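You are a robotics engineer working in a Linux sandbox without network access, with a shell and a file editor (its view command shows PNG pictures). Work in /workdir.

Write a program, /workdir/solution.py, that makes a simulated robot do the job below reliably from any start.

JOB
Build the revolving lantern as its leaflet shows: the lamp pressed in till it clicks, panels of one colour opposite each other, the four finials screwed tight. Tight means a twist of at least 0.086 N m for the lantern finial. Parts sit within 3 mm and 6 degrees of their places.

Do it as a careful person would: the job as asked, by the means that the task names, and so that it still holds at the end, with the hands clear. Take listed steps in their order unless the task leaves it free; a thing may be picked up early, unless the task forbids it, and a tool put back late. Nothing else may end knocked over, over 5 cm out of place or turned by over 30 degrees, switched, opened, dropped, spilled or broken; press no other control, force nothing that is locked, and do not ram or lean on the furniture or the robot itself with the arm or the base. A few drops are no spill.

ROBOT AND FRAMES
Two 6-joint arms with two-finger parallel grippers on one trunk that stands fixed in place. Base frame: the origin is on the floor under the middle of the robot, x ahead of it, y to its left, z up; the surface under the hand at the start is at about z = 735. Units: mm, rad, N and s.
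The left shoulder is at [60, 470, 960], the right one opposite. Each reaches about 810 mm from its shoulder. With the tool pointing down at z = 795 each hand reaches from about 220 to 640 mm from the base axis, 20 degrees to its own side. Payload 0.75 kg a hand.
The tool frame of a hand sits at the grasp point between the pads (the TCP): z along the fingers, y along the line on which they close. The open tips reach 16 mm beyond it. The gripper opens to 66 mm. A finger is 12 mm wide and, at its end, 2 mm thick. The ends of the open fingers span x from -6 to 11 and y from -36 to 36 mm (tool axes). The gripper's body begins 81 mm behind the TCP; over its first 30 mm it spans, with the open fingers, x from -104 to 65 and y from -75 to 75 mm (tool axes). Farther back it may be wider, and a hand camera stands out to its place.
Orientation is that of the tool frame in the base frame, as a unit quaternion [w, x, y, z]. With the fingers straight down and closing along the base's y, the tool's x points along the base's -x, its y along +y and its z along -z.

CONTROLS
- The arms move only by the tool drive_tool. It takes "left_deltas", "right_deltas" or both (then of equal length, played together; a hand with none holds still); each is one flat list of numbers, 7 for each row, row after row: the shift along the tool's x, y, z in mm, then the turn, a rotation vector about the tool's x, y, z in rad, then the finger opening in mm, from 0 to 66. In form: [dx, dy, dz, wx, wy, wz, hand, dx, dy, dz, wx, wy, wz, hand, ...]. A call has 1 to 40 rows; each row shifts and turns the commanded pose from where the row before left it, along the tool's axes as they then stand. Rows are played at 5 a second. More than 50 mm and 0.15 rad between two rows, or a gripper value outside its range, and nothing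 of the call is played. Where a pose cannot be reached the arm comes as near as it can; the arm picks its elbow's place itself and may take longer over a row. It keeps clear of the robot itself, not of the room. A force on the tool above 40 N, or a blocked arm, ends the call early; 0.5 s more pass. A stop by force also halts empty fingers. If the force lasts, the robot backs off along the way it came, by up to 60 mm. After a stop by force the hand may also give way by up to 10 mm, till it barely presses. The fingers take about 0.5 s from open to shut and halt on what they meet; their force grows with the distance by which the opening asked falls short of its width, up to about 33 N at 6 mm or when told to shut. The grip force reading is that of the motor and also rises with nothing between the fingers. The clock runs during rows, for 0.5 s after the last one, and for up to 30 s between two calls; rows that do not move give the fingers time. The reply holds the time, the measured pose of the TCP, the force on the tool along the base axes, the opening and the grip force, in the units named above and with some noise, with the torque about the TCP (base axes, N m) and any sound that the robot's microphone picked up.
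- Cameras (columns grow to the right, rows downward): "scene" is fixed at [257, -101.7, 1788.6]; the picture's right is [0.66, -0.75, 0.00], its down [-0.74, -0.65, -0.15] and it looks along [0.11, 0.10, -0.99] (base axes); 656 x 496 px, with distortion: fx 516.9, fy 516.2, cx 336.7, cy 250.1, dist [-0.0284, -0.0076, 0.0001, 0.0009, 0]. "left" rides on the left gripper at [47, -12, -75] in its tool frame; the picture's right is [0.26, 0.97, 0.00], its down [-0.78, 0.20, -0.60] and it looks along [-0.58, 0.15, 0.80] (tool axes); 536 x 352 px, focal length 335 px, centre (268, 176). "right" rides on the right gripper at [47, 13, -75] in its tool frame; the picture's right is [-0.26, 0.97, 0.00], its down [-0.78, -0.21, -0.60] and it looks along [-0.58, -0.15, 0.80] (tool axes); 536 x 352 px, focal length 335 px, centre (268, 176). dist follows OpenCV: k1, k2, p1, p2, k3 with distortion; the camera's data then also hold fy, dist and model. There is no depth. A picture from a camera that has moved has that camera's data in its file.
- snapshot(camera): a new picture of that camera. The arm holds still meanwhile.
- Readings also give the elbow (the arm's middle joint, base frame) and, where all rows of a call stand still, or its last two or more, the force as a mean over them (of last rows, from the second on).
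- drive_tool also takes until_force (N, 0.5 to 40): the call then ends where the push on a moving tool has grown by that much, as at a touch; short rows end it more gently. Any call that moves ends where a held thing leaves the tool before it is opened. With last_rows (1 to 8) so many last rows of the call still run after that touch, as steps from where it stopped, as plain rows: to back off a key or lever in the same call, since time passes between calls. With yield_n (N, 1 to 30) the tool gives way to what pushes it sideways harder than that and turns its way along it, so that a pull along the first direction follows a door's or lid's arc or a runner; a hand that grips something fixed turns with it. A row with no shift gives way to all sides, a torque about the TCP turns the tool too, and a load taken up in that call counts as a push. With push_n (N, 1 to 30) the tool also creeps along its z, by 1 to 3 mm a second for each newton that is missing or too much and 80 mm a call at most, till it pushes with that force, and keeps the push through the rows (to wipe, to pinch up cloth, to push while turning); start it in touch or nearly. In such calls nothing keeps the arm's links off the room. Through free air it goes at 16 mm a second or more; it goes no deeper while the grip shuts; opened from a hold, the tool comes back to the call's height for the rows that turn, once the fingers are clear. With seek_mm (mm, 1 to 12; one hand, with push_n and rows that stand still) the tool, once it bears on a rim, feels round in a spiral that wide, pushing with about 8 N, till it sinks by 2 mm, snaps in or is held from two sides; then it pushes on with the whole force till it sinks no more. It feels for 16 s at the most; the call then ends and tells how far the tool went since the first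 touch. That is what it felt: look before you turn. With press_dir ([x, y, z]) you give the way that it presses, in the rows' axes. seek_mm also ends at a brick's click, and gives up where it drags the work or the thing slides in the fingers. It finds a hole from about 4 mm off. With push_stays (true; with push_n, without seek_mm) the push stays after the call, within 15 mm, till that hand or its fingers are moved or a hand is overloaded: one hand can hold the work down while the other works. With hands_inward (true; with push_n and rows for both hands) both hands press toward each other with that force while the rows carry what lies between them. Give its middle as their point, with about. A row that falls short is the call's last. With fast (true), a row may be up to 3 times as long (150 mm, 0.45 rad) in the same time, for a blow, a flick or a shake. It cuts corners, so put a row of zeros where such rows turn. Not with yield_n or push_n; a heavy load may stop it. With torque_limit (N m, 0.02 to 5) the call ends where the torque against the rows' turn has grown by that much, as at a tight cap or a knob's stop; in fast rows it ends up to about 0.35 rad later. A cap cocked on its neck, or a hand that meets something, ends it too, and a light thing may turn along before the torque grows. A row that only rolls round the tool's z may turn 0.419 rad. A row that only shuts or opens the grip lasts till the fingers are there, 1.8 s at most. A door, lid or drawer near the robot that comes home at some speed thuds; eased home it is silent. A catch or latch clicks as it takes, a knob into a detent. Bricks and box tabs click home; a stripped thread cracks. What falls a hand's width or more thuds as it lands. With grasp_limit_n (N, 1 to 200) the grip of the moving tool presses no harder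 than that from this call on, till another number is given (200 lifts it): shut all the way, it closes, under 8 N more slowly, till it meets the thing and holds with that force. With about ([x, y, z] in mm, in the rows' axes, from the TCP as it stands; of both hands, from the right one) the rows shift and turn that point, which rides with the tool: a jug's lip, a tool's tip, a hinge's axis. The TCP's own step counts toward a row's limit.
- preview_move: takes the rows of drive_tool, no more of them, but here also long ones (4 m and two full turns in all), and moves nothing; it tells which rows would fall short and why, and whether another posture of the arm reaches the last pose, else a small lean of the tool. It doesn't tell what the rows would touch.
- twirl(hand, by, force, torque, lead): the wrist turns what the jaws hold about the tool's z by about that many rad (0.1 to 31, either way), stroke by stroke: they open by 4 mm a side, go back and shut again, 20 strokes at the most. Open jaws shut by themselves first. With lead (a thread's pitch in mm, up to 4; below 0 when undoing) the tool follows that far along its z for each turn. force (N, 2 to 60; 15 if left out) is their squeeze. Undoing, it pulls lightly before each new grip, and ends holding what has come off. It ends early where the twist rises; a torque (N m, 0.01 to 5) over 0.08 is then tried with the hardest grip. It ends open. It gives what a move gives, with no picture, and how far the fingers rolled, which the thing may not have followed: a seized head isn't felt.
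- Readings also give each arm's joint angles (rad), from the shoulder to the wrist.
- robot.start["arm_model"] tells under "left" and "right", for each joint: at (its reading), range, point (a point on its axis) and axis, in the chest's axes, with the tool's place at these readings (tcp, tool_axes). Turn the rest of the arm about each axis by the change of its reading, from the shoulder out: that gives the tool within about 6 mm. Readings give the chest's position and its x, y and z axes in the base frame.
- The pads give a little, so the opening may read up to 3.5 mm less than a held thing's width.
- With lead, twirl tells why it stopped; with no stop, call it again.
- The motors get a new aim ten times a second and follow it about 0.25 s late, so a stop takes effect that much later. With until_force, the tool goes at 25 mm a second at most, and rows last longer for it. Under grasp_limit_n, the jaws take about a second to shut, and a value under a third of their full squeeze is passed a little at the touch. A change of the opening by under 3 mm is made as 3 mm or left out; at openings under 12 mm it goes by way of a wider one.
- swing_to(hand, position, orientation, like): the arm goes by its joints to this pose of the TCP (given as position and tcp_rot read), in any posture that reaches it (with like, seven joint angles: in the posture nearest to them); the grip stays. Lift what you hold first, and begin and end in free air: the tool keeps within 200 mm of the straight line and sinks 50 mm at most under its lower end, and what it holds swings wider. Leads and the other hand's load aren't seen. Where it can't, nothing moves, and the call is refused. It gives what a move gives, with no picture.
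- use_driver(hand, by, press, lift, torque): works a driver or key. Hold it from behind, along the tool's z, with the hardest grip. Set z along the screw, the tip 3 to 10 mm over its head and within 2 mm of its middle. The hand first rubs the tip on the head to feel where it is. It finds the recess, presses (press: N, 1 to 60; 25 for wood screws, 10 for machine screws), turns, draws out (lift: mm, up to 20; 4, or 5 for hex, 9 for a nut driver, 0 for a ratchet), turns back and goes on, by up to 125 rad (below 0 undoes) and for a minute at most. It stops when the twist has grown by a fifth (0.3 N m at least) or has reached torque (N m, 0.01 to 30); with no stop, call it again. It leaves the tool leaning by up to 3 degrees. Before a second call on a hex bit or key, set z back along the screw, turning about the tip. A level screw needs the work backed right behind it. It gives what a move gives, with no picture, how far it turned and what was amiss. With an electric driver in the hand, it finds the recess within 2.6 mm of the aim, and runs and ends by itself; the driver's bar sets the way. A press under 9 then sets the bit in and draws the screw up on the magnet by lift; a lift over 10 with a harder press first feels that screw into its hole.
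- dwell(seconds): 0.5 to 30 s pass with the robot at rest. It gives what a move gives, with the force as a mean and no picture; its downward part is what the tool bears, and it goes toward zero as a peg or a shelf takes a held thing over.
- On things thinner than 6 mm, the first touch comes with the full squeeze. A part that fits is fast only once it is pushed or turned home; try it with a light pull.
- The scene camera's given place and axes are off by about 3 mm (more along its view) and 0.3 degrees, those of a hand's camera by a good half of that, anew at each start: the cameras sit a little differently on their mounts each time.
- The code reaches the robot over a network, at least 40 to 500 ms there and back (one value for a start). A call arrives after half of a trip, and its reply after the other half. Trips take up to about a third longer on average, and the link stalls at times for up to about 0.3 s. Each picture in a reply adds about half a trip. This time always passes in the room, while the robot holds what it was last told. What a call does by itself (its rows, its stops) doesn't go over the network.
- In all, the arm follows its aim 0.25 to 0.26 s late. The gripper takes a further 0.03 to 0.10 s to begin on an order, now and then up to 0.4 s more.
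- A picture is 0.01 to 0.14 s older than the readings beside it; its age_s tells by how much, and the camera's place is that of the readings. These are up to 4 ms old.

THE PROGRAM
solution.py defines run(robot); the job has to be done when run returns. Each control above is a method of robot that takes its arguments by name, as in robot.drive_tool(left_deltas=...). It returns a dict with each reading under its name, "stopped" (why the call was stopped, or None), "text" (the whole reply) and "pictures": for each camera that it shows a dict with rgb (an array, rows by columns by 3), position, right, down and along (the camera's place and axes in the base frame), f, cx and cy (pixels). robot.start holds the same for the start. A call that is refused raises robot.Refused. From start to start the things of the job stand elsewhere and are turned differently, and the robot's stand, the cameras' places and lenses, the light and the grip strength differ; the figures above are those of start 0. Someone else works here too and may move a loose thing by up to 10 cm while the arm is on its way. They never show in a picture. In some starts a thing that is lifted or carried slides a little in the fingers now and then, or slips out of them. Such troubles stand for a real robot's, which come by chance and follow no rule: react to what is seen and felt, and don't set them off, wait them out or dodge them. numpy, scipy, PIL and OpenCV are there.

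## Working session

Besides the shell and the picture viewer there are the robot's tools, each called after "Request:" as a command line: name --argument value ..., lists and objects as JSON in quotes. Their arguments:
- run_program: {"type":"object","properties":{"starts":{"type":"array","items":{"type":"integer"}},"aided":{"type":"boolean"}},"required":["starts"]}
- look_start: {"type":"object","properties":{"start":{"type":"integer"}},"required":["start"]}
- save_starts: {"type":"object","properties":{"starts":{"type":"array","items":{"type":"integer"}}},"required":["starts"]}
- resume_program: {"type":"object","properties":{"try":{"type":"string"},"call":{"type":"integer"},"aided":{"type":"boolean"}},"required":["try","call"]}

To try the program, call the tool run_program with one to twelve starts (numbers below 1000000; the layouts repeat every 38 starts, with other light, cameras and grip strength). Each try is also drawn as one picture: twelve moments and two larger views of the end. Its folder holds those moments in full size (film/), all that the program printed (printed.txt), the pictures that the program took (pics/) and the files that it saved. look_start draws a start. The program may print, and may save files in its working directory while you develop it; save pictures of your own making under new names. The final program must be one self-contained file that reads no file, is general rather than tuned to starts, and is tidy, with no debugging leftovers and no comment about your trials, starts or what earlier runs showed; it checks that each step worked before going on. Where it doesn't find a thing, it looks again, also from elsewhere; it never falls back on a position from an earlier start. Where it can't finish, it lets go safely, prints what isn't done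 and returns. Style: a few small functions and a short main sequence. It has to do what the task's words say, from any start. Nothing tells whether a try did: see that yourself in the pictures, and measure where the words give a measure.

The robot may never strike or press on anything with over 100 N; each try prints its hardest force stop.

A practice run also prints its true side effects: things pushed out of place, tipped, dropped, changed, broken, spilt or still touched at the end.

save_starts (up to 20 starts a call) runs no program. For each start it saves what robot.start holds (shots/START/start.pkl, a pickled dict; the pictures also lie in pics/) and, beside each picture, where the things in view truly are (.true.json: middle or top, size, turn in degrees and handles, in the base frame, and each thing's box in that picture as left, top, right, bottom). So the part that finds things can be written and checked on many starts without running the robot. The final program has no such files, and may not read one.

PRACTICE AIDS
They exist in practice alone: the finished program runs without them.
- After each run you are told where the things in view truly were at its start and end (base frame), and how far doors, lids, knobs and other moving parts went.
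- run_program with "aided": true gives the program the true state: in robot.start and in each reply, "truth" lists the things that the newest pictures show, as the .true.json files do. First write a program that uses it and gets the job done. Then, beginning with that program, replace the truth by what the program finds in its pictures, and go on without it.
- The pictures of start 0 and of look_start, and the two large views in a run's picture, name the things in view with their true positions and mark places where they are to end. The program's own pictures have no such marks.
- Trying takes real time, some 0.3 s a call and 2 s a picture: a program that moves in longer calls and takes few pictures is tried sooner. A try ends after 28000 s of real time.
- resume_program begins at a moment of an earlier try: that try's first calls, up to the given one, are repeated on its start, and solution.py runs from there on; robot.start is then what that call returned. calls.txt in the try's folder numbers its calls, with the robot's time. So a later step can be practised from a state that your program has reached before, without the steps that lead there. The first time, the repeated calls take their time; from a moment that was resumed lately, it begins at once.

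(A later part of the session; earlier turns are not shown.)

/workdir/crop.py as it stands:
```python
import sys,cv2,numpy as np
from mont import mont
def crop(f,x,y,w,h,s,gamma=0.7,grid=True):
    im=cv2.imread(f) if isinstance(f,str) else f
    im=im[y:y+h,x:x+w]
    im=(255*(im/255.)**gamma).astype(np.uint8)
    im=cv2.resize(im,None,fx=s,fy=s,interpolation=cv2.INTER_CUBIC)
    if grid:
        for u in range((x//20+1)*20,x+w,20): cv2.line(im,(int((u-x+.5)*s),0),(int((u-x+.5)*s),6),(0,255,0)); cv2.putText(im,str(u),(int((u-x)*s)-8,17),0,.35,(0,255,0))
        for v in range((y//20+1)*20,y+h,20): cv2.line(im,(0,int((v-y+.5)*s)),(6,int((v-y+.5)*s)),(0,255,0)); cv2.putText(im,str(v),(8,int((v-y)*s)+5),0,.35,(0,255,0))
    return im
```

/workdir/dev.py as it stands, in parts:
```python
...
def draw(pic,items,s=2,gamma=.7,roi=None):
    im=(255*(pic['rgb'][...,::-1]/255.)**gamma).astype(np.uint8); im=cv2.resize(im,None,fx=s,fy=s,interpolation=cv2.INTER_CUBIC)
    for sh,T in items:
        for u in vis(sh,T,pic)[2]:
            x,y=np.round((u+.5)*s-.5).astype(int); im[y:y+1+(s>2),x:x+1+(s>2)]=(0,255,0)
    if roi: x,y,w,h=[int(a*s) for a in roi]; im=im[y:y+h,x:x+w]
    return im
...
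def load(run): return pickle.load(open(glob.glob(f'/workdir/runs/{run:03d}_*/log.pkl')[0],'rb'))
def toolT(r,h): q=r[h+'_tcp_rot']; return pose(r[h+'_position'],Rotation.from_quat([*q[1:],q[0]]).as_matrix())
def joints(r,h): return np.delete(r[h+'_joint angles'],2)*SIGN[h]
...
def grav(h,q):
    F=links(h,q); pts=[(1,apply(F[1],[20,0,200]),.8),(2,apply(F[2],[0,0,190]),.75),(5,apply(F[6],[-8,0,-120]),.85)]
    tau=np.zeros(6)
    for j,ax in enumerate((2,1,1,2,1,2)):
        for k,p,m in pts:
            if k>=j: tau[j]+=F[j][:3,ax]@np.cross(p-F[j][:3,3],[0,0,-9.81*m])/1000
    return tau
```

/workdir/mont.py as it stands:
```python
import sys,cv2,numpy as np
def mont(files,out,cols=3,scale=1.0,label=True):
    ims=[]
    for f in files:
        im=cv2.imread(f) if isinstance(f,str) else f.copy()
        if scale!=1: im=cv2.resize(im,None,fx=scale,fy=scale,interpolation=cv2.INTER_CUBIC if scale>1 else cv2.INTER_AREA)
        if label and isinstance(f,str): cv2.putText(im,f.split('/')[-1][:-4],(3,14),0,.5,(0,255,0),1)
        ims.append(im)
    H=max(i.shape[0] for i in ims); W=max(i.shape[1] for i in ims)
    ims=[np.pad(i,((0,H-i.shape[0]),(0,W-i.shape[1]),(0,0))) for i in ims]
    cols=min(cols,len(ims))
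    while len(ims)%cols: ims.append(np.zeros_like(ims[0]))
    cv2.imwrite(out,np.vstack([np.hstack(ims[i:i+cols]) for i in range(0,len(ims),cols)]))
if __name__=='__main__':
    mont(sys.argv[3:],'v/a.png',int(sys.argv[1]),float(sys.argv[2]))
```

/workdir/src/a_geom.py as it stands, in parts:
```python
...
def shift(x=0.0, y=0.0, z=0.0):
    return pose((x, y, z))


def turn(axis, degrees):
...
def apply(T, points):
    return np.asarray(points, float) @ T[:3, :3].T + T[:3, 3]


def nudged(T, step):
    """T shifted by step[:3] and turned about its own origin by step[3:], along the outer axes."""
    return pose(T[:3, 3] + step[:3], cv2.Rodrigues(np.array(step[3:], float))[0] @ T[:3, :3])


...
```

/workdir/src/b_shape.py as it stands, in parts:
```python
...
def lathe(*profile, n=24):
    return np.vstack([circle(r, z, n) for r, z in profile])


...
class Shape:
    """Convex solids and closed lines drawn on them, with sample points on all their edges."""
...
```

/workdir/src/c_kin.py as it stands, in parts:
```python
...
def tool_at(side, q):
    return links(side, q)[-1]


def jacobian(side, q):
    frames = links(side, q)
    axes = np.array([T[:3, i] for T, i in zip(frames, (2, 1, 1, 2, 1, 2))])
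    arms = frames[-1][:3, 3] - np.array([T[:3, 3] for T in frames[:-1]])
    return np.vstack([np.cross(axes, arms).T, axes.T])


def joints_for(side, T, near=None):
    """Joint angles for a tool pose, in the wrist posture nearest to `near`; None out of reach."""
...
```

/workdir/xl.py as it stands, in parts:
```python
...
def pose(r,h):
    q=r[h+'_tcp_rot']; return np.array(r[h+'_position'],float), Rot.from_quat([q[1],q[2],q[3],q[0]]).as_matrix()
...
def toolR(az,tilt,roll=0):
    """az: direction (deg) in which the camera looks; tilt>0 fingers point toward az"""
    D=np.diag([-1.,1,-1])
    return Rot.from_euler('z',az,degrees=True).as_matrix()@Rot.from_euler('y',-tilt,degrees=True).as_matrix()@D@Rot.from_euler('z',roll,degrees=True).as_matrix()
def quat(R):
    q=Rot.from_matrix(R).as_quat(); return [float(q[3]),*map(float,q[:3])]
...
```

View /workdir/v/a.png

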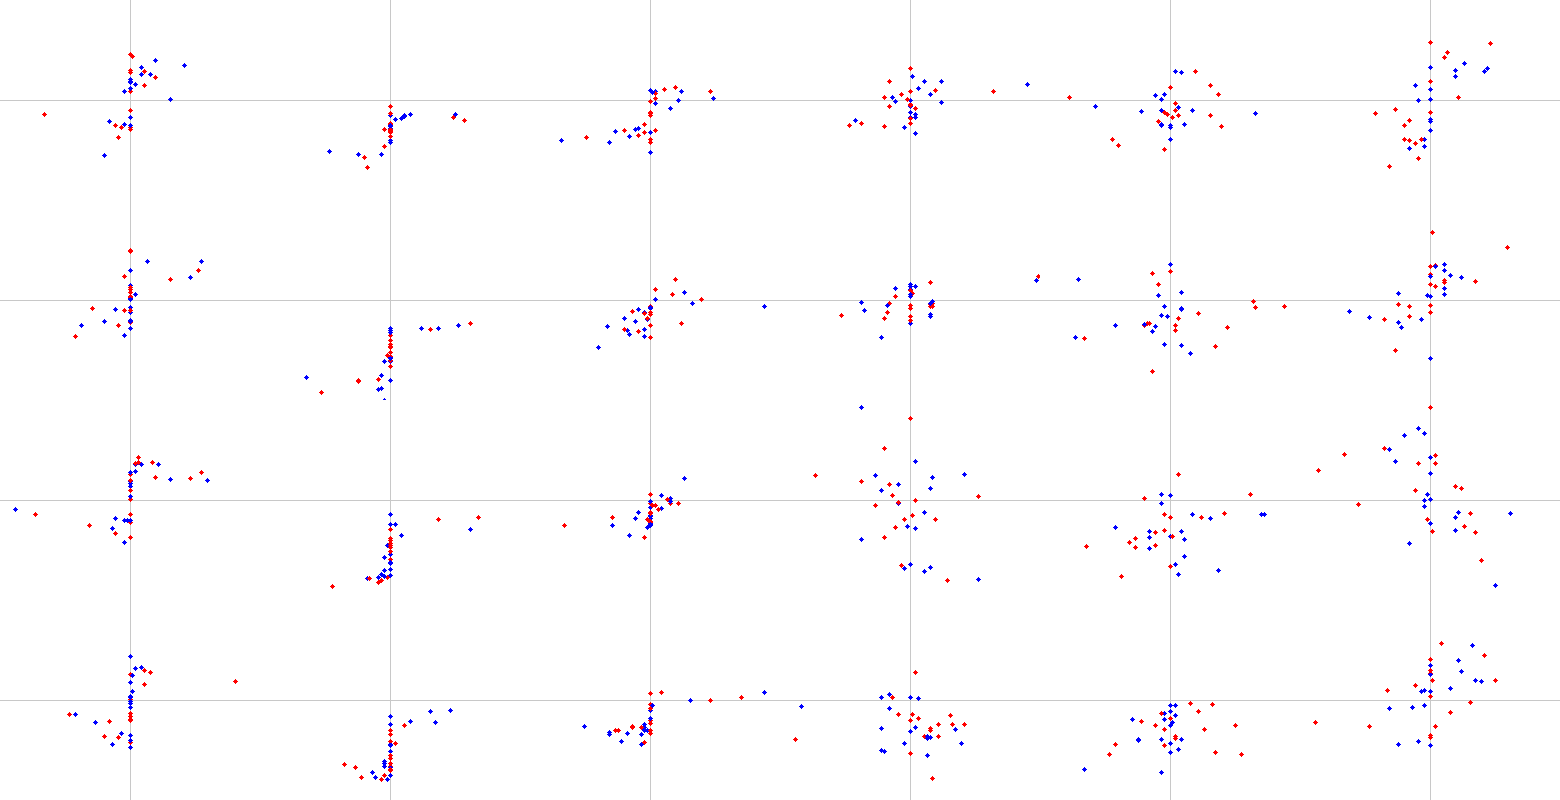

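```bash
cd /workdir; cat > g6.py <<'E'
from dev import *
D=pickle.load(open(f'runs/007_start3/log.pkl','rb'))
d=D[36:72]; h='right'; C=np.degrees([x[1] for x in d]); Q=np.degrees([joints(x[2],h) for x in d])
for k in range(1,30): print(d[k][3],'dC',C[k]-C[k-1],'dQ',Q[k]-Q[k-1],'E',C[k]-Q[k],d[k][2][h+'_contact_force'],d[k][2][h+'_moment'])
E
python3 g6.py
```

```text
2 dC [-0.21 -1.57  0.38  0.3  -0.39 -1.17] dQ [ 0.   -0.11  0.11  0.17 -0.17 -0.92] E [-0.01 -1.95 -0.2   0.1  -0.04 -0.27] [6.9, 6.3, 0.1] [-0.05, 0.02, -0.03]
0 dC [ 1.13 -0.75 -0.7   2.72  2.38  1.37] dQ [ 0.8  -0.57 -0.11  2.58  2.52  0.52] E [ 0.32 -2.12 -0.78  0.24 -0.18  0.58] [1.0, 0.4, -3.0] [0.0, -0.09, 0.07]
2 dC [-0.18  0.47 -0.45 -0.41 -0.49 -0.31] dQ [ 0.    0.   -0.29  0.   -0.63  0.  ] E [ 0.13 -1.66 -0.95 -0.17 -0.04  0.27] [-0.5, -0.5, -2.2] [0.0, 0.01, -0.03]
0 dC [-0.85  0.65  0.13 -0.29  0.19 -0.55] dQ [-0.63  0.   -0.29 -0.29  0.29  0.  ] E [-0.08 -1.   -0.53 -0.17 -0.14 -0.27] [-4.8, -3.9, -1.9] [0.1, -0.01, -0.08]
2 dC [-1.15 -2.71 -0.37  0.41 -0.48  0.9 ] dQ [-0.97 -1.49 -0.4   0.   -0.17  0.29] E [-0.26 -2.22 -0.5   0.25 -0.45  0.34] [0.7, 0.7, -3.8] [-0.1, 0.02, 0.04]
0 dC [ 0.03  0.42 -0.04 -0.57  0.08  0.11] dQ [ 0.   -0.11  0.   -0.11 -0.23  0.  ] E [-0.22 -1.68 -0.54 -0.21 -0.13  0.45] [1.7, 2.0, -0.8] [-0.01, 0.07, 0.07]
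2 dC [-0.16 -0.14  0.08 -0.99 -0.01 -0.9 ] dQ [-0.23  0.   -0.11 -0.97  0.23  0.  ] E [-0.15 -1.82 -0.35 -0.22 -0.37 -0.46] [-1.3, -0.7, -3.2] [0.1, -0.05, -0.09]
0 dC [-0.13 -1.14 -0.51 -1.43 -2.01 -1.18] dQ [ 0.   -0.57 -0.52 -1.6  -1.89 -1.43] E [-0.28 -2.39 -0.34 -0.04 -0.5  -0.2 ] [0.8, 0.4, -2.3] [0.02, 0.07, -0.09]
2 dC [0.15 0.6  0.2  0.3  0.19 0.19] dQ [ 0.   -0.11  0.    0.23 -0.11 -0.06] E [-0.13 -1.68 -0.14  0.02 -0.19  0.04] [0.1, 0.6, -1.8] [0.01, -0.09, -0.07]
0 dC [ 0.58  0.03  1.08  0.29 -0.74  0.69] dQ [ 0.11  0.    0.63  0.   -0.63  0.57] E [ 0.33 -1.65  0.3   0.31 -0.3   0.16] [5.0, 2.2, 0.6] [-0.05, -0.05, 0.06]
2 dC [ 0.92 -3.72 -0.97 -0.48 -2.03 -1.26] dQ [ 0.8  -3.44  0.11  0.   -2.06 -1.09] E [ 0.45 -1.93 -0.78 -0.17 -0.26 -0.01] [2.4, 0.9, -2.9] [0.04, 0.06, -0.09]
0 dC [-0.14  1.26  0.2   0.44  0.37  0.52] dQ [ 0.    0.    0.    0.34 -0.11  0.  ] E [ 0.31 -0.67 -0.58 -0.06  0.22  0.52] [-0.2, -1.1, 1.4] [-0.02, -0.07, 0.04]
2 dC [ 0.06  1.16 -0.64 -0.93 -0.05  0.7 ] dQ [ 0.    0.92 -0.11 -0.74  0.    0.69] E [ 0.37 -0.43 -1.1  -0.25  0.17  0.53] [-5.7, -5.5, -1.6] [0.02, -0.01, 0.05]
0 dC [ 1.53  1.74  0.84 -0.68  2.11  1.83] dQ [ 1.43  1.6   0.11 -0.74  2.29  1.89] E [ 0.47 -0.29 -0.38 -0.19 -0.01  0.47] [-0.1, -1.4, 1.4] [0.07, -0.03, 0.02]
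2 dC [-0.3   0.5  -0.12  0.45  0.14 -0.18] dQ [0.   0.52 0.   0.   0.   0.  ] E [ 0.17 -0.31 -0.5   0.26  0.13  0.29] [0.4, -0.6, 1.5] [-0.09, 0.07, 0.02]
0 dC [ 0.02  0.79 -0.17 -0.44 -0.67 -1.25] dQ [ 0.    0.97  0.   -0.06 -0.4  -0.57] E [ 0.2  -0.5  -0.67 -0.12 -0.14 -0.39] [-3.7, -1.0, 1.5] [-0.02, 0.11, -0.02]
2 dC [ 0.27  3.87 -2.06  0.36  0.61 -1.21] dQ [ 0.    3.84 -1.55  0.17  0.23 -1.43] E [ 0.47 -0.47 -1.18  0.06  0.24 -0.17] [-5.5, -5.0, -1.1] [-0.03, 0.02, -0.04]
0 dC [-0.18 -0.54  0.67  0.08  0.08  0.37] dQ [ 0.    0.   -0.06  0.    0.4   0.  ] E [ 0.28 -1.01 -0.45  0.14 -0.08  0.2 ] [-2.1, -2.2, -0.1] [0.03, -0.05, 0.03]
2 dC [-0.39 -1.62 -0.01  0.53  0.    0.32] dQ [ 0.   -0.52  0.    0.52  0.17  0.11] E [-0.11 -2.11 -0.47  0.15 -0.25  0.41] [3.0, 2.4, -1.4] [-0.07, 0.02, 0.05]
0 dC [-1.17  0.29  1.26  0.12  2.18 -0.14] dQ [-1.03  0.    0.57  0.11  1.89  0.  ] E [-0.25 -1.82  0.22  0.15  0.04  0.27] [6.2, 5.0, -0.5] [0.04, -0.07, 0.03]
2 dC [-0.11 -0.39  0.37  0.05 -0.1   0.24] dQ [-0.11 -0.11  0.29  0.    0.11  0.  ] E [-0.24 -2.09  0.31  0.21 -0.17  0.51] [7.5, 6.6, 0.1] [0.05, -0.07, 0.03]
0 dC [ 0.84  1.09 -0.16  0.19  0.34 -0.68] dQ [0.23 0.   0.23 0.06 0.   0.  ] E [ 0.37 -1.   -0.08  0.34  0.17 -0.17] [2.7, 2.1, 1.7] [-0.02, 0.0, 0.01]
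2 dC [ 1.33  1.85  1.37 -0.17  0.02 -1.22] dQ [ 1.38  1.43  1.2   0.23  0.4  -1.2 ] E [ 0.32 -0.58  0.08 -0.06 -0.21 -0.18] [0.9, 0.4, 1.9] [0.0, 0.03, -0.09]
0 dC [-0.25 -0.51 -0.08 -0.02 -0.27  0.63] dQ [ 0.    0.    0.11  0.   -0.29  0.  ] E [ 0.07 -1.1  -0.11 -0.08 -0.19  0.45] [2.1, 0.6, 0.7] [-0.11, 0.06, 0.08]
2 dC [-0.85  0.45 -1.36 -0.98 -0.35  0.31] dQ [-0.57  0.06 -0.92 -1.09 -0.11  0.52] E [-0.21 -0.7  -0.55  0.03 -0.42  0.25] [-6.0, -5.1, -0.8] [0.01, 0.13, 0.06]
0 dC [ 0.33 -2.99  0.04  0.32  1.18  0.12] dQ [ 0.   -1.66  0.    0.29  0.8   0.52] E [ 0.12 -2.03 -0.51  0.06 -0.05 -0.15] [4.6, 3.6, -1.4] [0.02, 0.09, 0.02]
2 dC [-0.07 -0.15  0.08  0.09 -0.28  0.04] dQ [ 0.   -0.11 -0.23  0.17 -0.17  0.  ] E [ 0.05 -2.07 -0.21 -0.02 -0.16 -0.11] [4.6, 5.2, -0.6] [-0.09, 0.02, -0.03]
0 dC [-0.54  0.58  1.25  0.32 -0.19  0.01] dQ [-0.11  0.    0.92  0.11 -0.34  0.  ] E [-0.37 -1.5   0.12  0.19 -0.01 -0.1 ] [3.7, 2.7, 0.5] [0.0, -0.09, -0.01]
2 dC [ 0.99  0.89  2.13  0.41 -1.4  -0.5 ] dQ [ 0.4   0.    2.23  0.4  -1.26 -0.11] E [ 0.22 -0.6   0.02  0.2  -0.14 -0.48] [1.5, 0.2, 2.6] [-0.12, 0.03, -0.05]
```

```bash
cd /workdir; cat > solution.py <<'E'
import sys; sys.path.insert(0,'/workdir')
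from dev import *
from xl import toolR,quat
def run(robot):
    rng=np.random.default_rng(2); h='right'; S={}
    robot.swing_to(hand='left',position=[250,420,1080],orientation=quat(toolR(-20,0)))
    def play(qs):
        rows=[]
        for q in qs:
            T=tool_at(h,q); D=inv(S['cmd'])@T; rows+=[*D[:3,3],*Rotation.from_matrix(D[:3,:3]).as_rotvec(),66]; S['cmd']=T
        S['qc']=qs[-1]; S['r']=robot.drive_tool(right_deltas=[float(x) for x in rows]); S['q']=joints(S['r'],h)
    out={}
    for p,R in (([330,-260,900],toolR(40,0)),([430,-150,950],toolR(0,0))):
        S['r']=robot.swing_to(hand=h,position=p,orientation=quat(R)); S['cmd']=pose(p,R); S['q']=joints(S['r'],h); S['qc']=joints_for(h,S['cmd'])
        for k in range(30):
            v=k%5
            T=pose(np.array(p)+rng.uniform(-6,6,3),R); qd=joints_for(h,T); g=grav(h,qd)
            d=np.radians([.28,.098*g[1],.11*g[2],.12,.1,.28]); b=np.radians([0,-.175*g[1],-.095*g[2],-.6*g[3],-.12-.4*g[4],0])
            errs=[]; corr=np.zeros(6)
            for it in range(4):
                e=qd-S['q']
                if v==0:
                    s=np.sign(e)*(abs(e)>np.radians(.07)); tgt=np.where(s!=0,qd+b+s*d,S['q']+b)
                    play([tgt,tgt,tgt,tgt,qd+b])
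                else:
                    if it: corr+=e*.8
                    a={1:[1.5,-1.35,1.2,-1.05,.9,-.75,0],2:np.repeat([1.5,-1.35,1.2,-1.05,.9,-.75,0],2),3:[2.4,-2.1,1.8,-1.5,1.2,-.9,0],4:[3,-2.8,2.6,-2.4,2.2,-2,1.8,-1.6,1.4,-1.2,1,-.8,0]}[v]
                    play([qd+b+corr]+[qd+b+corr+x*d for x in a])
                tip=apply(toolT(S['r'],h),[0,0,100])-apply(T,[0,0,100])
                errs.append(np.r_[tip,np.degrees(S['q']-qd)])
            out.setdefault(v,[]).append(errs)
    for v,e in out.items():
        print(v); print(np.sqrt((np.array(e)**2).mean(0)))
E
```

```text
(no output)
```

Request:
run_program --starts '[3]'

```text
start 3: the program crashed; ended at 353 s after 140 calls; force stops 0; side effects: none; picture: runs/008_start3/film.png
truly, at the start (base frame, mm): lantern base middle [504.0, -116.0, 759.0], turned 3.0 degrees; lantern drum middle [311.0, -127.0, 775.0], turned -42.0 degrees; lantern post middle [355.0, 194.0, 815.0], turned -90.0 degrees; lantern post middle [355.0, 144.0, 815.0], turned -90.0 degrees; lantern post middle [355.0, 94.0, 815.0], turned -90.0 degrees; lantern post middle [356.0, 44.0, 815.0], turned -90.0 degrees; red lantern panel middle [458.0, 135.0, 795.0], turned -90.0 degrees; yellow lantern panel middle [554.0, 136.0, 795.0], turned -90.0 degrees; red lantern panel middle [506.0, 136.0, 795.0], turned -90.0 degrees; yellow lantern panel middle [602.0, 136.0, 795.0], turned -90.0 degrees; lantern roof middle [590.0, -302.0, 760.0], turned 37.0 degrees; spindle lamp middle [405.0, -53.0, 758.0], turned -150.0 degrees; lantern finial middle [319.0, -9.0, 753.0], turned 115.0 degrees; lantern finial middle [425.0, 64.0, 753.0], turned 127.0 degrees; lantern finial middle [334.0, -309.0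, 753.0], turned -89.0 degrees; lantern finial middle [435.0, -360.0, 744.0], turned -146.0 degrees
truly, at the end (base frame, mm): lantern base middle [504.0, -116.0, 759.0], turned 3.0 degrees; lantern drum middle [311.0, -127.0, 775.0], turned -42.0 degrees; lantern post middle [355.0, 194.0, 815.0], turned -90.0 degrees; lantern post middle [355.0, 144.0, 815.0], turned -90.0 degrees; lantern post middle [355.0, 94.0, 815.0], turned -90.0 degrees; lantern post middle [356.0, 44.0, 815.0], turned -90.0 degrees; red lantern panel middle [458.0, 135.0, 795.0], turned -90.0 degrees; yellow lantern panel middle [554.0, 136.0, 795.0], turned -90.0 degrees; red lantern panel middle [506.0, 136.0, 795.0], turned -90.0 degrees; yellow lantern panel middle [602.0, 136.0, 795.0], turned -90.0 degrees; lantern roof middle [590.0, -302.0, 760.0], turned 37.0 degrees; spindle lamp middle [405.0, -53.0, 758.0], turned -150.0 degrees; lantern finial middle [319.0, -9.0, 753.0], turned 115.0 degrees; lantern finial middle [425.0, 64.0, 753.0], turned 127.0 degrees; lantern finial middle [435.0, -360.0, 744.0], turned -146.0 degrees; lantern work board middle [592.0, -49.0, 749.0], turned -90.0 degrees
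Traceback (most recent call last):
  File "solution.py", line 28, in run
    play([qd+b+corr]+[qd+b+corr+x*d for x in a])
    ~~~~^^^^^^^^^^^^^^^^^^^^^^^^^^^^^^^^^^^^^^^^
  File "solution.py", line 11, in play
    S['qc']=qs[-1]; S['r']=robot.drive_tool(right_deltas=[float(x) for x in rows]); S['q']=joints(S['r'],h)
                           ~~~~~~~~~~~~~~~~^^^^^^^^^^^^^^^^^^^^^^^^^^^^^^^^^^^^^^^
Refused: row 3 steps farther than a row can; nothing moved
```

```bash
cd /workdir; sed -i 's/range(30)/range(32)/; s/v=k%5/v=k%4/; s/3:\[2.4,-2.1,1.8,-1.5,1.2,-.9,0\]/3:[1.1,-1.1,1,-1,.9,-.9,.8,-.8,0]/' solution.py
```

```text
(no output)
```

Request:
run_program --starts '[3]'

```text
start 3: the program ran to its end; ended at 640 s after 259 calls; force stops 0; side effects: none; picture: runs/009_start3/film.png
truly, at the start (base frame, mm): lantern base middle [504.0, -116.0, 759.0], turned 3.0 degrees; lantern drum middle [311.0, -127.0, 775.0], turned -42.0 degrees; lantern post middle [355.0, 194.0, 815.0], turned -90.0 degrees; lantern post middle [355.0, 144.0, 815.0], turned -90.0 degrees; lantern post middle [355.0, 94.0, 815.0], turned -90.0 degrees; lantern post middle [356.0, 44.0, 815.0], turned -90.0 degrees; red lantern panel middle [458.0, 135.0, 795.0], turned -90.0 degrees; yellow lantern panel middle [554.0, 136.0, 795.0], turned -90.0 degrees; red lantern panel middle [506.0, 136.0, 795.0], turned -90.0 degrees; yellow lantern panel middle [602.0, 136.0, 795.0], turned -90.0 degrees; lantern roof middle [590.0, -302.0, 760.0], turned 37.0 degrees; spindle lamp middle [405.0, -53.0, 758.0], turned -150.0 degrees; lantern finial middle [319.0, -9.0, 753.0], turned 115.0 degrees; lantern finial middle [425.0, 64.0, 753.0], turned 127.0 degrees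; lantern finial middle [334.0, -309.0, 753.0], turned -89.0 degrees; lantern finial middle [435.0, -360.0, 744.0], turned -146.0 degrees
truly, at the end (base frame, mm): lantern base middle [504.0, -116.0, 759.0], turned 3.0 degrees; lantern drum middle [311.0, -127.0, 775.0], turned -42.0 degrees; lantern post middle [355.0, 194.0, 815.0], turned -90.0 degrees; lantern post middle [355.0, 144.0, 815.0], turned -90.0 degrees; lantern post middle [355.0, 94.0, 815.0], turned -90.0 degrees; lantern post middle [356.0, 44.0, 815.0], turned -90.0 degrees; red lantern panel middle [458.0, 135.0, 795.0], turned -90.0 degrees; yellow lantern panel middle [554.0, 136.0, 795.0], turned -90.0 degrees; red lantern panel middle [506.0, 136.0, 795.0], turned -90.0 degrees; yellow lantern panel middle [602.0, 136.0, 795.0], turned -90.0 degrees; lantern roof middle [590.0, -302.0, 760.0], turned 37.0 degrees; spindle lamp middle [405.0, -53.0, 758.0], turned -150.0 degrees; lantern finial middle [319.0, -9.0, 753.0], turned 115.0 degrees; lantern finial middle [425.0, 64.0, 753.0], turned 127.0 degrees; lantern finial middle [435.0, -360.0, 744.0], turned -146.0 degrees; lantern work board middle [592.0, -49.0, 749.0], turned -90.0 degrees
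0
[[1.1  1.43 1.15 0.15 0.14 0.25 0.12 0.18 0.19]
 [0.91 1.2  1.14 0.11 0.1  0.2  0.1  0.2  0.2 ]
 [0.81 1.16 1.01 0.09 0.09 0.18 0.11 0.18 0.15]
 [0.71 1.03 0.98 0.08 0.04 0.19 0.12 0.23 0.15]]
1
[[1.03 1.17 1.48 0.14 0.22 0.3  0.12 0.27 0.16]
 [1.14 1.31 0.75 0.08 0.13 0.18 0.11 0.23 0.12]
 [0.87 0.86 0.77 0.09 0.11 0.14 0.11 0.23 0.2 ]
 [1.44 0.97 0.69 0.09 0.09 0.11 0.11 0.25 0.16]]
2
[[1.33 1.66 1.5  0.17 0.15 0.4  0.11 0.28 0.24]
 [1.37 1.28 0.73 0.15 0.13 0.22 0.1  0.25 0.21]
 [1.45 0.86 1.18 0.12 0.16 0.21 0.12 0.23 0.19]
 [1.02 1.02 0.73 0.12 0.13 0.17 0.13 0.2  0.2 ]]
3
[[1.94 1.82 1.98 0.17 0.2  0.4  0.12 0.24 0.24]
 [1.3  1.17 0.73 0.08 0.09 0.19 0.12 0.23 0.13]
 [1.18 1.03 0.94 0.08 0.09 0.15 0.12 0.2  0.15]
 [1.12 1.21 1.13 0.1  0.15 0.11 0.11 0.2  0.15]]
```

```bash
cd /workdir; cat > g6.py <<'E'
from dev import *
R=[]
for st in (0,3):
  D=pickle.load(open(f'runs/007_start{st}/log.pkl','rb'))
  for b in range(2):
    d=D[b*36:b*36+36]; h=d[0][0]; C=np.degrees([x[1] for x in d]); Q=np.degrees([joints(x[2],h) for x in d]); E=C-Q
    tau=np.array([jacobian(h,np.radians(q)).T@np.r_[np.array(x[2][h+'_contact_force'])/1000,x[2][h+'_moment']] for q,x in zip(Q,d)])
    R.append((C,Q,E,tau))
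    Ec=E-E.mean(0)
    print('corr of E'); print(np.corrcoef(Ec.T)[4], 'autocorr',[np.corrcoef(Ec[1:,j],Ec[:-1,j])[0,1].round(2).item() for j in range(6)])
    for j in (3,4,5):
        A=np.c_[np.diff(C,axis=0),np.ones(35)]; x=np.linalg.lstsq(A,E[1:,j],rcond=None)[0]; print(j,x,E[1:,j].std().round(2),(E[1:,j]-A@x).std().round(2))
C,Q,E,tau=R[3]; o=np.argsort(Q[:,4]); print(np.c_[Q[o,4],E[o,4],tau[o,4]].T)
print(np.c_[R[1][2][:,4],R[3][2][:,4]].T)
for j in range(6): print(j,np.corrcoef(R[1][2][:,j],R[3][2][:,j])[0,1],np.corrcoef(R[0][2][:,j],R[2][2][:,j])[0,1])
E
python3 g6.py; grep -c . runs/009_start3/calls.txt; tail -5 runs/009_start3/calls.txt
```

```text
corr of E
[ 0.21  0.17 -0.25  0.07  1.    0.06] autocorr [0.24, 0.33, 0.53, 0.26, 0.22, 0.56]
3 [-0.01 -0.01 -0.05  0.11  0.02 -0.04 -0.04] 0.16 0.13
4 [ 0.11  0.05  0.   -0.05  0.19 -0.01 -0.1 ] 0.19 0.16
5 [-0.02  0.01  0.06 -0.01  0.06  0.37 -0.04] 0.34 0.23
corr of E
[ 0.31  0.39 -0.19 -0.11  1.   -0.04] autocorr [0.24, 0.3, 0.36, 0.04, 0.02, -0.07]
3 [-0.03 -0.03 -0.01  0.09  0.01  0.01 -0.03] 0.14 0.1
4 [ 0.03  0.06  0.07  0.04  0.08 -0.11 -0.17] 0.24 0.18
5 [-0.07  0.02  0.02 -0.02  0.01  0.29  0.09] 0.27 0.14
corr of E
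[-0.23 -0.08  0.05  0.27  1.   -0.39] autocorr [0.4, 0.31, 0.44, -0.03, 0.06, 0.25]
3 [ 0.02 -0.02 -0.03  0.14  0.06  0.01  0.04] 0.17 0.12
4 [-0.02 -0.01 -0.    0.01  0.13 -0.04 -0.2 ] 0.16 0.11
5 [-0.01  0.03  0.01  0.1  -0.01  0.4  -0.01] 0.33 0.19
corr of E
[ 0.57  0.46 -0.3  -0.06  1.    0.2 ] autocorr [0.57, 0.47, 0.39, 0.12, 0.29, 0.28]
3 [-0.04 -0.01  0.01  0.11  0.   -0.01  0.04] 0.17 0.14
4 [ 0.02  0.04  0.02 -0.04  0.11 -0.05 -0.16] 0.22 0.18
5 [-0.03 -0.01  0.   -0.03  0.02  0.3   0.07] 0.33 0.24
[[78.09 78.09 78.21 79.98 80.21 80.27 80.39 80.39 80.62 80.79 80.79 80.9  80.9  81.02 81.02 81.07 81.42 81.7  81.7  81.82 82.1  82.68 82.68 82.79 82.79 82.79 82.79
  82.91 82.91 82.91 83.08 83.08 83.19 83.42 83.42 83.59]
 [ 0.22  0.17 -0.26 -0.14  0.24 -0.3   0.13 -0.01 -0.08 -0.25 -0.65 -0.04 -0.19 -0.5  -0.26  0.18 -0.58 -0.18 -0.37 -0.14 -0.44 -0.13  0.04 -0.17 -0.04  0.17 -0.42
  -0.45 -0.37 -0.19 -0.01 -0.14 -0.21 -0.18 -0.16 -0.05]
 [ 0.09  1.59 -0.37  0.76  1.52 -1.06  0.12  0.11  0.55 -0.7   1.73 -1.82 -0.15 -0.11  0.67  0.7   0.05  0.85  0.45 -0.1   0.54 -0.45 -1.67 -2.08  0.13 -0.65  1.64
  -0.12  0.18 -0.26 -0.97  1.14 -0.12 -0.3  -1.31 -1.13]]
[[ 0.07 -0.15 -0.06 -0.27  0.26 -0.16  0.15 -0.09 -0.38  0.04 -0.24 -0.38 -0.18 -0.46 -0.01 -0.1  -0.25  0.36 -0.14 -0.54 -0.07 -0.06  0.28  0.08 -0.31 -0.31 -0.28
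  -0.44 -0.23  0.2  -0.25 -0.24 -0.46 -0.16 -0.72 -0.25]
 [ 0.18 -0.04 -0.18 -0.04 -0.14 -0.45 -0.13 -0.37 -0.5  -0.19 -0.3  -0.26  0.22  0.17 -0.01  0.13 -0.14  0.24 -0.08 -0.25  0.04 -0.17  0.17 -0.21 -0.19 -0.42 -0.05
  -0.16 -0.01 -0.14 -0.37 -0.58 -0.18 -0.44 -0.26 -0.65]]
0 0.8504323911334513 0.8131818368905046
1 0.9506307372970143 0.9393624040705719
2 0.5891789493291284 0.8408630125334149
3 0.37262188574721183 0.4628990446981833
4 0.3592095622462986 0.36087793995958967
5 0.5599205836914313 0.7054673681581914
259
255 629.8 s drive_tool
256 632.4 s drive_tool
257 634.9 s drive_tool
258 637.5 s drive_tool
259 640.1 s drive_tool
```

```bash
cd /workdir; cat > solution.py <<'E'
import sys; sys.path.insert(0,'/workdir')
from dev import *
from xl import toolR,quat
def run(robot):
    h='right'; S={}
    def show(t): print(t,np.degrees(S['qc']-joints(S['r'],h)),np.degrees(joints(S['r'],h)-q0),S['r']['right_contact_force'],S['r']['right_moment'],np.array(S['r']['right_position'])-p)
    def play(qs,t,**k):
        rows=[]
        for q in qs:
            T=tool_at(h,q); D=inv(S['cmd'])@T; rows+=[*D[:3,3],*Rotation.from_matrix(D[:3,:3]).as_rotvec(),66]; S['cmd']=T
        S['qc']=qs[-1]; S['r']=robot.drive_tool(right_deltas=[float(x) for x in rows],**k); show(t)
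    p,R=[330,-260,900],toolR(40,0)
    S['r']=robot.swing_to(hand=h,position=p,orientation=quat(R)); S['cmd']=pose(p,R); q0=S['qc']=joints_for(h,S['cmd']); show('swing')
    for i in range(4): S['r']=robot.dwell(seconds=1); show('dwell')
    for i in range(4): play([q0],'zero')
    e=np.radians(np.eye(6))
    for i in range(12): play([q0+e[4]*.1*(i+1)],'pitch')
    for i in range(3): play([S['qc']],'zero')
    for i in range(6): play([q0+e[4]*2,q0+e[4]*1,q0],'rep')
    for i in range(6): play([q0+e[4]*2,q0+e[4]*1,q0+e[4]*.5,q0+e[4]*.25,q0+e[4]*.1,q0,q0],'slow')
    for i in range(3): play([q0+e[0]*2,q0+e[0]*1,q0],'waist')
E
```

```text
(no output)
```

Request:
run_program --starts '[3]'

```text
start 3: the program ran to its end; ended at 45 s after 39 calls; force stops 0; side effects: none; picture: runs/010_start3/film.png
truly, at the start (base frame, mm): lantern base middle [504.0, -116.0, 759.0], turned 3.0 degrees; lantern drum middle [311.0, -127.0, 775.0], turned -42.0 degrees; lantern post middle [355.0, 194.0, 815.0], turned -90.0 degrees; lantern post middle [355.0, 144.0, 815.0], turned -90.0 degrees; lantern post middle [355.0, 94.0, 815.0], turned -90.0 degrees; lantern post middle [356.0, 44.0, 815.0], turned -90.0 degrees; red lantern panel middle [458.0, 135.0, 795.0], turned -90.0 degrees; yellow lantern panel middle [554.0, 136.0, 795.0], turned -90.0 degrees; red lantern panel middle [506.0, 136.0, 795.0], turned -90.0 degrees; yellow lantern panel middle [602.0, 136.0, 795.0], turned -90.0 degrees; lantern roof middle [590.0, -302.0, 760.0], turned 37.0 degrees; spindle lamp middle [405.0, -53.0, 758.0], turned -150.0 degrees; lantern finial middle [319.0, -9.0, 753.0], turned 115.0 degrees; lantern finial middle [425.0, 64.0, 753.0], turned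 127.0 degrees; lantern finial middle [334.0, -309.0, 753.0], turned -89.0 degrees; lantern finial middle [435.0, -360.0, 744.0], turned -146.0 degrees
truly, at the end (base frame, mm): lantern base middle [504.0, -116.0, 759.0], turned 3.0 degrees; lantern drum middle [311.0, -127.0, 775.0], turned -42.0 degrees; lantern post middle [355.0, 194.0, 815.0], turned -90.0 degrees; lantern post middle [355.0, 144.0, 815.0], turned -90.0 degrees; lantern post middle [355.0, 94.0, 815.0], turned -90.0 degrees; lantern post middle [356.0, 44.0, 815.0], turned -90.0 degrees; red lantern panel middle [458.0, 135.0, 795.0], turned -90.0 degrees; yellow lantern panel middle [554.0, 136.0, 795.0], turned -90.0 degrees; red lantern panel middle [506.0, 136.0, 795.0], turned -90.0 degrees; yellow lantern panel middle [602.0, 136.0, 795.0], turned -90.0 degrees; lantern roof middle [590.0, -302.0, 760.0], turned 37.0 degrees; spindle lamp middle [405.0, -53.0, 758.0], turned -150.0 degrees; lantern finial middle [319.0, -9.0, 753.0], turned 115.0 degrees; lantern finial middle [425.0, 64.0, 753.0], turned 127.0 degrees; lantern finial middle [334.0, -309.0, 753.0], turned -89.0 degrees; lantern finial middle [435.0, -360.0, 744.0], turned -146.0 degrees
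.22 -0.17] [0.9, 0.9, -0.5] [-0.1, 0.05, 0.06] [-5.9 -4.3 -7.3]
zero [-0.11 -1.13 -0.25  0.11 -0.02  0.17] [ 0.11  1.13  0.25 -0.11  1.22 -0.17] [0.5, 0.9, -0.4] [-0.06, 0.02, 0.04] [-5.9 -4.4 -7.3]
zero [-0.11 -1.13 -0.25  0.11 -0.02  0.17] [ 0.11  1.13  0.25 -0.11  1.22 -0.17] [0.7, 1.0, -0.6] [-0.09, -0.02, 0.03] [-5.8 -4.4 -7.3]
zero [-0.11 -1.13 -0.25  0.11 -0.02  0.17] [ 0.11  1.13  0.25 -0.11  1.22 -0.17] [1.1, 0.9, -0.9] [-0.06, 0.01, 0.05] [-5.8 -4.4 -7.3]
rep [ 0.   -1.13 -0.25  0.11 -0.53  0.17] [-0.    1.13  0.25 -0.11  0.53 -0.17] [-1.4, 0.2, -1.5] [-0.06, 0.08, -0.01] [-3.9 -3.  -7.4]
rep [ 0.   -1.13 -0.25  0.17 -0.25  0.17] [-0.    1.13  0.25 -0.17  0.25 -0.17] [1.4, 0.1, 0.1] [-0.1, 0.02, 0.03] [-2.7 -2.1 -7.3]
rep [-0.11 -1.01 -0.25  0.17 -0.42 -0.23] [ 0.11  1.01  0.25 -0.17  0.42  0.23] [0.2, 0.3, -1.0] [-0.06, 0.09, -0.01] [-3.2 -2.5 -7.2]
rep [ 0.   -1.01 -0.25  0.17 -0.42 -0.23] [-0.    1.01  0.25 -0.17  0.42  0.23] [-1.4, -2.2, -0.1] [-0.05, 0.05, 0.0] [-3.4 -2.7 -7. ]
rep [-0.11 -1.01 -0.14  0.17 -0.42 -0.23] [ 0.11  1.01  0.14 -0.17  0.42  0.23] [0.0, 0.1, -1.1] [-0.04, 0.08, 0.05] [-3.3 -2.6 -6.9]
rep [-0.11 -1.01 -0.14  0.17 -0.36 -0.23] [ 0.11  1.01  0.14 -0.17  0.36  0.23] [-1.2, -0.5, -0.6] [-0.03, 0.08, 0.05] [-3.1 -2.4 -6.9]
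slow [-0.11 -1.01 -0.14  0.29 -0.02 -0.35] [ 0.11  1.01  0.14 -0.29  0.02  0.35] [2.2, -0.1, -0.1] [0.0, 0.08, 0.04] [-2.  -2.2 -7. ]
slow [-0.11 -1.01 -0.25  0.11 -0.25 -0.35] [ 0.11  1.01  0.25 -0.11  0.25  0.35] [0.5, 0.6, 0.6] [-0.09, -0.01, -0.04] [-3.1 -2.1 -7.2]
slow [-0.11 -1.01 -0.31  0.11 -0.25 -0.35] [ 0.11  1.01  0.31 -0.11  0.25  0.35] [-0.4, -0.9, 0.3] [-0.08, 0.01, -0.05] [-3.6 -2.3 -7.5]
slow [-0.11 -1.01 -0.25  0.17 -0.25 -0.41] [ 0.11  1.01  0.25 -0.17  0.25  0.41] [0.6, 0.0, -0.5] [-0.03, 0.04, -0.06] [-3.3 -2.6 -7.5]
slow [-0.11 -1.01 -0.31  0.29 -0.02 -0.41] [ 0.11  1.01  0.31 -0.29  0.02  0.41] [1.6, 1.0, -0.2] [0.02, 0.08, 0.05] [-2.6 -2.3 -7.4]
slow [-0.11 -1.01 -0.31  0.17 -0.13 -0.41] [ 0.11  1.01  0.31 -0.17  0.13  0.41] [-1.9, -1.3, -1.2] [0.06, -0.03, -0.08] [-3.1 -2.4 -7.4]
waist [-0.74 -1.01 -0.31  0.29  0.33 -0.23] [ 0.74  1.01  0.31 -0.29 -0.33  0.23] [2.2, 2.3, -0.1] [0.0, -0.02, 0.04] [-4.   1.5 -7.4]
waist [-0.51 -1.01 -0.31  0.29  0.15 -0.23] [ 0.51  1.01  0.31 -0.29 -0.15  0.23] [1.9, 1.9, -0.2] [0.03, -0.02, -0.04] [-3.6  0.  -7.3]
waist [-0.51 -1.01 -0.31  0.29 -0.02 -0.12] [ 0.51  1.01  0.31 -0.29  0.02  0.12] [2.5, 1.8, 0.0] [-0.07, 0.04, 0.06] [-4.3 -0.5 -7.4]
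```

```bash
cd /workdir; head -22 runs/010_start3/printed.txt
```

```text
swing [-0.23 -1.3   0.09  0.   -0.02 -0.12] [ 0.23  1.3  -0.09  0.    0.02  0.12] [3.2, 3.8, -1.3] [-0.1, 0.03, -0.05] [-2.2  0.  -7.9]
dwell [-0.23 -1.3  -0.02  0.    0.04 -0.12] [ 0.23  1.3   0.02  0.   -0.04  0.12] [3.4, 3.9, -1.0] [-0.07, 0.05, -0.05] [-2.5 -0.3 -8.1]
dwell [-0.23 -1.3  -0.14  0.    0.04 -0.12] [ 0.23  1.3   0.14  0.   -0.04  0.12] [3.6, 3.8, -1.6] [-0.09, 0.03, -0.03] [-2.6 -0.4 -8.2]
dwell [-0.23 -1.24 -0.14  0.    0.04 -0.12] [ 0.23  1.24  0.14  0.   -0.04  0.12] [4.0, 2.7, -1.7] [-0.05, -0.02, -0.02] [-2.7 -0.5 -8.1]
dwell [-0.11 -1.24 -0.14  0.    0.04 -0.12] [ 0.11  1.24  0.14  0.   -0.04  0.12] [2.6, 3.5, -1.3] [-0.08, 0.02, -0.03] [-2.6 -0.9 -8.1]
zero [-0.11 -1.24 -0.25  0.    0.04 -0.12] [ 0.11  1.24  0.25  0.   -0.04  0.12] [3.3, 3.4, -1.7] [-0.07, 0.02, -0.02] [-2.7 -0.9 -8.1]
zero [-0.11 -1.24 -0.25  0.    0.04 -0.12] [ 0.11  1.24  0.25  0.   -0.04  0.12] [3.2, 2.5, -1.1] [-0.05, 0.04, -0.03] [-2.7 -1.  -8.1]
zero [-0.11 -1.24 -0.25  0.    0.04 -0.12] [ 0.11  1.24  0.25  0.   -0.04  0.12] [3.6, 2.1, -1.3] [-0.04, -0.01, -0.06] [-2.7 -1.  -8.1]
zero [-0.11 -1.24 -0.25  0.    0.04 -0.01] [ 0.11  1.24  0.25  0.   -0.04  0.01] [2.6, 2.5, -1.7] [-0.09, 0.02, -0.05] [-2.7 -1.1 -8.1]
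pitch [-0.11 -1.13 -0.31  0.    0.25  0.05] [ 0.11  1.13  0.31  0.   -0.15 -0.05] [4.3, 4.5, -1.4] [-0.08, 0.05, -0.03] [-2.9 -1.2 -8.2]
pitch [-0.11 -1.13 -0.31 -0.11 -0.22  0.17] [ 0.11  1.13  0.31  0.11  0.42 -0.17] [-0.3, -0.6, -2.7] [0.01, -0.1, -0.04] [-4.4 -2.3 -8. ]
pitch [-0.11 -1.13 -0.25 -0.11 -0.12  0.17] [ 0.11  1.13  0.25  0.11  0.42 -0.17] [0.7, 0.9, -0.6] [-0.06, 0.05, -0.03] [-4.4 -2.4 -7.9]
pitch [-0.11 -1.13 -0.25 -0.11 -0.02  0.17] [ 0.11  1.13  0.25  0.11  0.42 -0.17] [0.1, 1.1, -2.0] [-0.1, 0.01, -0.03] [-4.3 -2.3 -7.9]
pitch [-0.11 -1.13 -0.25 -0.11  0.08  0.17] [ 0.11  1.13  0.25  0.11  0.42 -0.17] [2.3, 2.0, -0.8] [-0.09, 0.04, -0.02] [-4.3 -2.4 -7.8]
pitch [-0.11 -1.13 -0.25 -0.11  0.18  0.17] [ 0.11  1.13  0.25  0.11  0.42 -0.17] [1.1, 1.6, -1.2] [-0.07, 0.02, 0.0] [-4.3 -2.4 -7.8]
pitch [-0.11 -1.13 -0.25  0.17 -0.06  0.17] [ 0.11  1.13  0.25 -0.17  0.76 -0.17] [0.5, 0.0, -0.9] [0.11, -0.02, 0.01] [-4.8 -3.7 -7.9]
pitch [-0.11 -1.13 -0.25  0.17  0.04  0.17] [ 0.11  1.13  0.25 -0.17  0.76 -0.17] [0.7, -0.3, -0.2] [0.08, -0.04, 0.05] [-4.8 -3.7 -7.9]
pitch [-0.11 -1.13 -0.25  0.17  0.14  0.17] [ 0.11  1.13  0.25 -0.17  0.76 -0.17] [0.3, 0.6, -1.7] [0.11, -0.04, 0.05] [-4.8 -3.7 -7.8]
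pitch [-0.11 -1.13 -0.25  0.11 -0.22  0.17] [ 0.11  1.13  0.25 -0.11  1.22 -0.17] [-1.1, -1.5, -1.5] [-0.01, -0.07, 0.06] [-6.  -4.4 -7.4]
pitch [-0.11 -1.13 -0.25  0.11 -0.12  0.17] [ 0.11  1.13  0.25 -0.11  1.22 -0.17] [-2.0, -1.0, -0.2] [-0.08, 0.02, 0.09] [-5.9 -4.4 -7.4]
pitch [-0.11 -1.13 -0.25  0.11 -0.02  0.17] [ 0.11  1.13  0.25 -0.11  1.22 -0.17] [0.9, 0.9, -0.5] [-0.1, 0.05, 0.06] [-5.9 -4.3 -7.3]
zero [-0.11 -1.13 -0.25  0.11 -0.02  0.17] [ 0.11  1.13  0.25 -0.11  1.22 -0.17] [0.5, 0.9, -0.4] [-0.06, 0.02, 0.04] [-5.9 -4.4 -7.3]
```

```bash
cd /workdir
cat >> dev.py <<'E'
MOUNT={'right':np.array([[-0.2565,-0.7756,-0.5768,46.56],[0.9665,-0.2058,-0.153,12.19],[0,-0.5968,0.8024,-75.57],[0,0,0,1]]),'left':np.array([[0.2549,-0.7761,-0.5768,47.04],[0.967,0.2048,0.1518,-11.94],[0,-0.5964,0.8027,-76.06],[0,0,0,1]])}
for _m in MOUNT.values(): _m[:3,:3]=Rotation.from_matrix(_m[:3,:3]).as_matrix()
CAL0={'right':([1.23,0.51,-0.29,-3.85,0.67,3.78],[-0.32,-0.83,-3.4,.05,.17,.03]),'left':([0.45,-0.06,0.05,-0.25,1.27,-1.63],[-0.05,1.03,-2.27,-0.24,0.11,-0.03])}
def cam0(l):
    h=l['cam']; o,m=CAL0[h]; return tool_at(h,joints(l['r'],h)+np.radians(o))@nudged(MOUNT[h],np.r_[m[:3],np.radians(m[3:])])
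def moved(T,sets): return [apply(T,s) for s in sets]
E
cat > g7.py <<'E'
from dev import *
L5=load(5);L6=load(6)
def rack(L=104,gw=3,gd=3,sr=3,st=121,hw=13,hz=20,px=103,py=90,pw=46.5,ph=103,hl=52,hx=7,hh=14,lean=0,x0=-74.5,y1=182,y0=-368,w=8):
    S=[box((x0,545),(y0,y1),(-9,0))]
    post=[box((-w,gd),(-w,gd),(0,L)),box((gd,w),(-w,-gw),(0,L)),box((-w,-gw),(gd,w),(0,L)),box((gw-.01,w),(gw-.01,w),(0,L)),lathe((sr,L),(sr,st-1),(sr-1,st),n=16)]
    for k in range(4):
        S+=moved(shift(0,50*k,hz)@turn('z',-90),post)+[box(hw,(50*k-hw,50*k+hw),(0,hz))]
        S+=moved(shift(px+48*k,py,0),[box(hx,hl,(0,hh)),apply(turn('y',lean),box(1.5,pw,(0,ph)))])
    return Shape(S,spacing=3)
TR=shift(319,55,744)@turn('z',1.8)
ls=L5[10:15]; pics=[l['pic'] for l in ls]
Ts=[inv(cam0(l))@TR for l in ls]
sh=rack()
if __name__=='__main__':
  mont([draw(p,[(sh,T)],2,roi=(60,0,420,352)) for p,T in zip(pics,Ts)][:4],'v/a.png',2)
E
python3 g7.py
```

```text
(no output)
```

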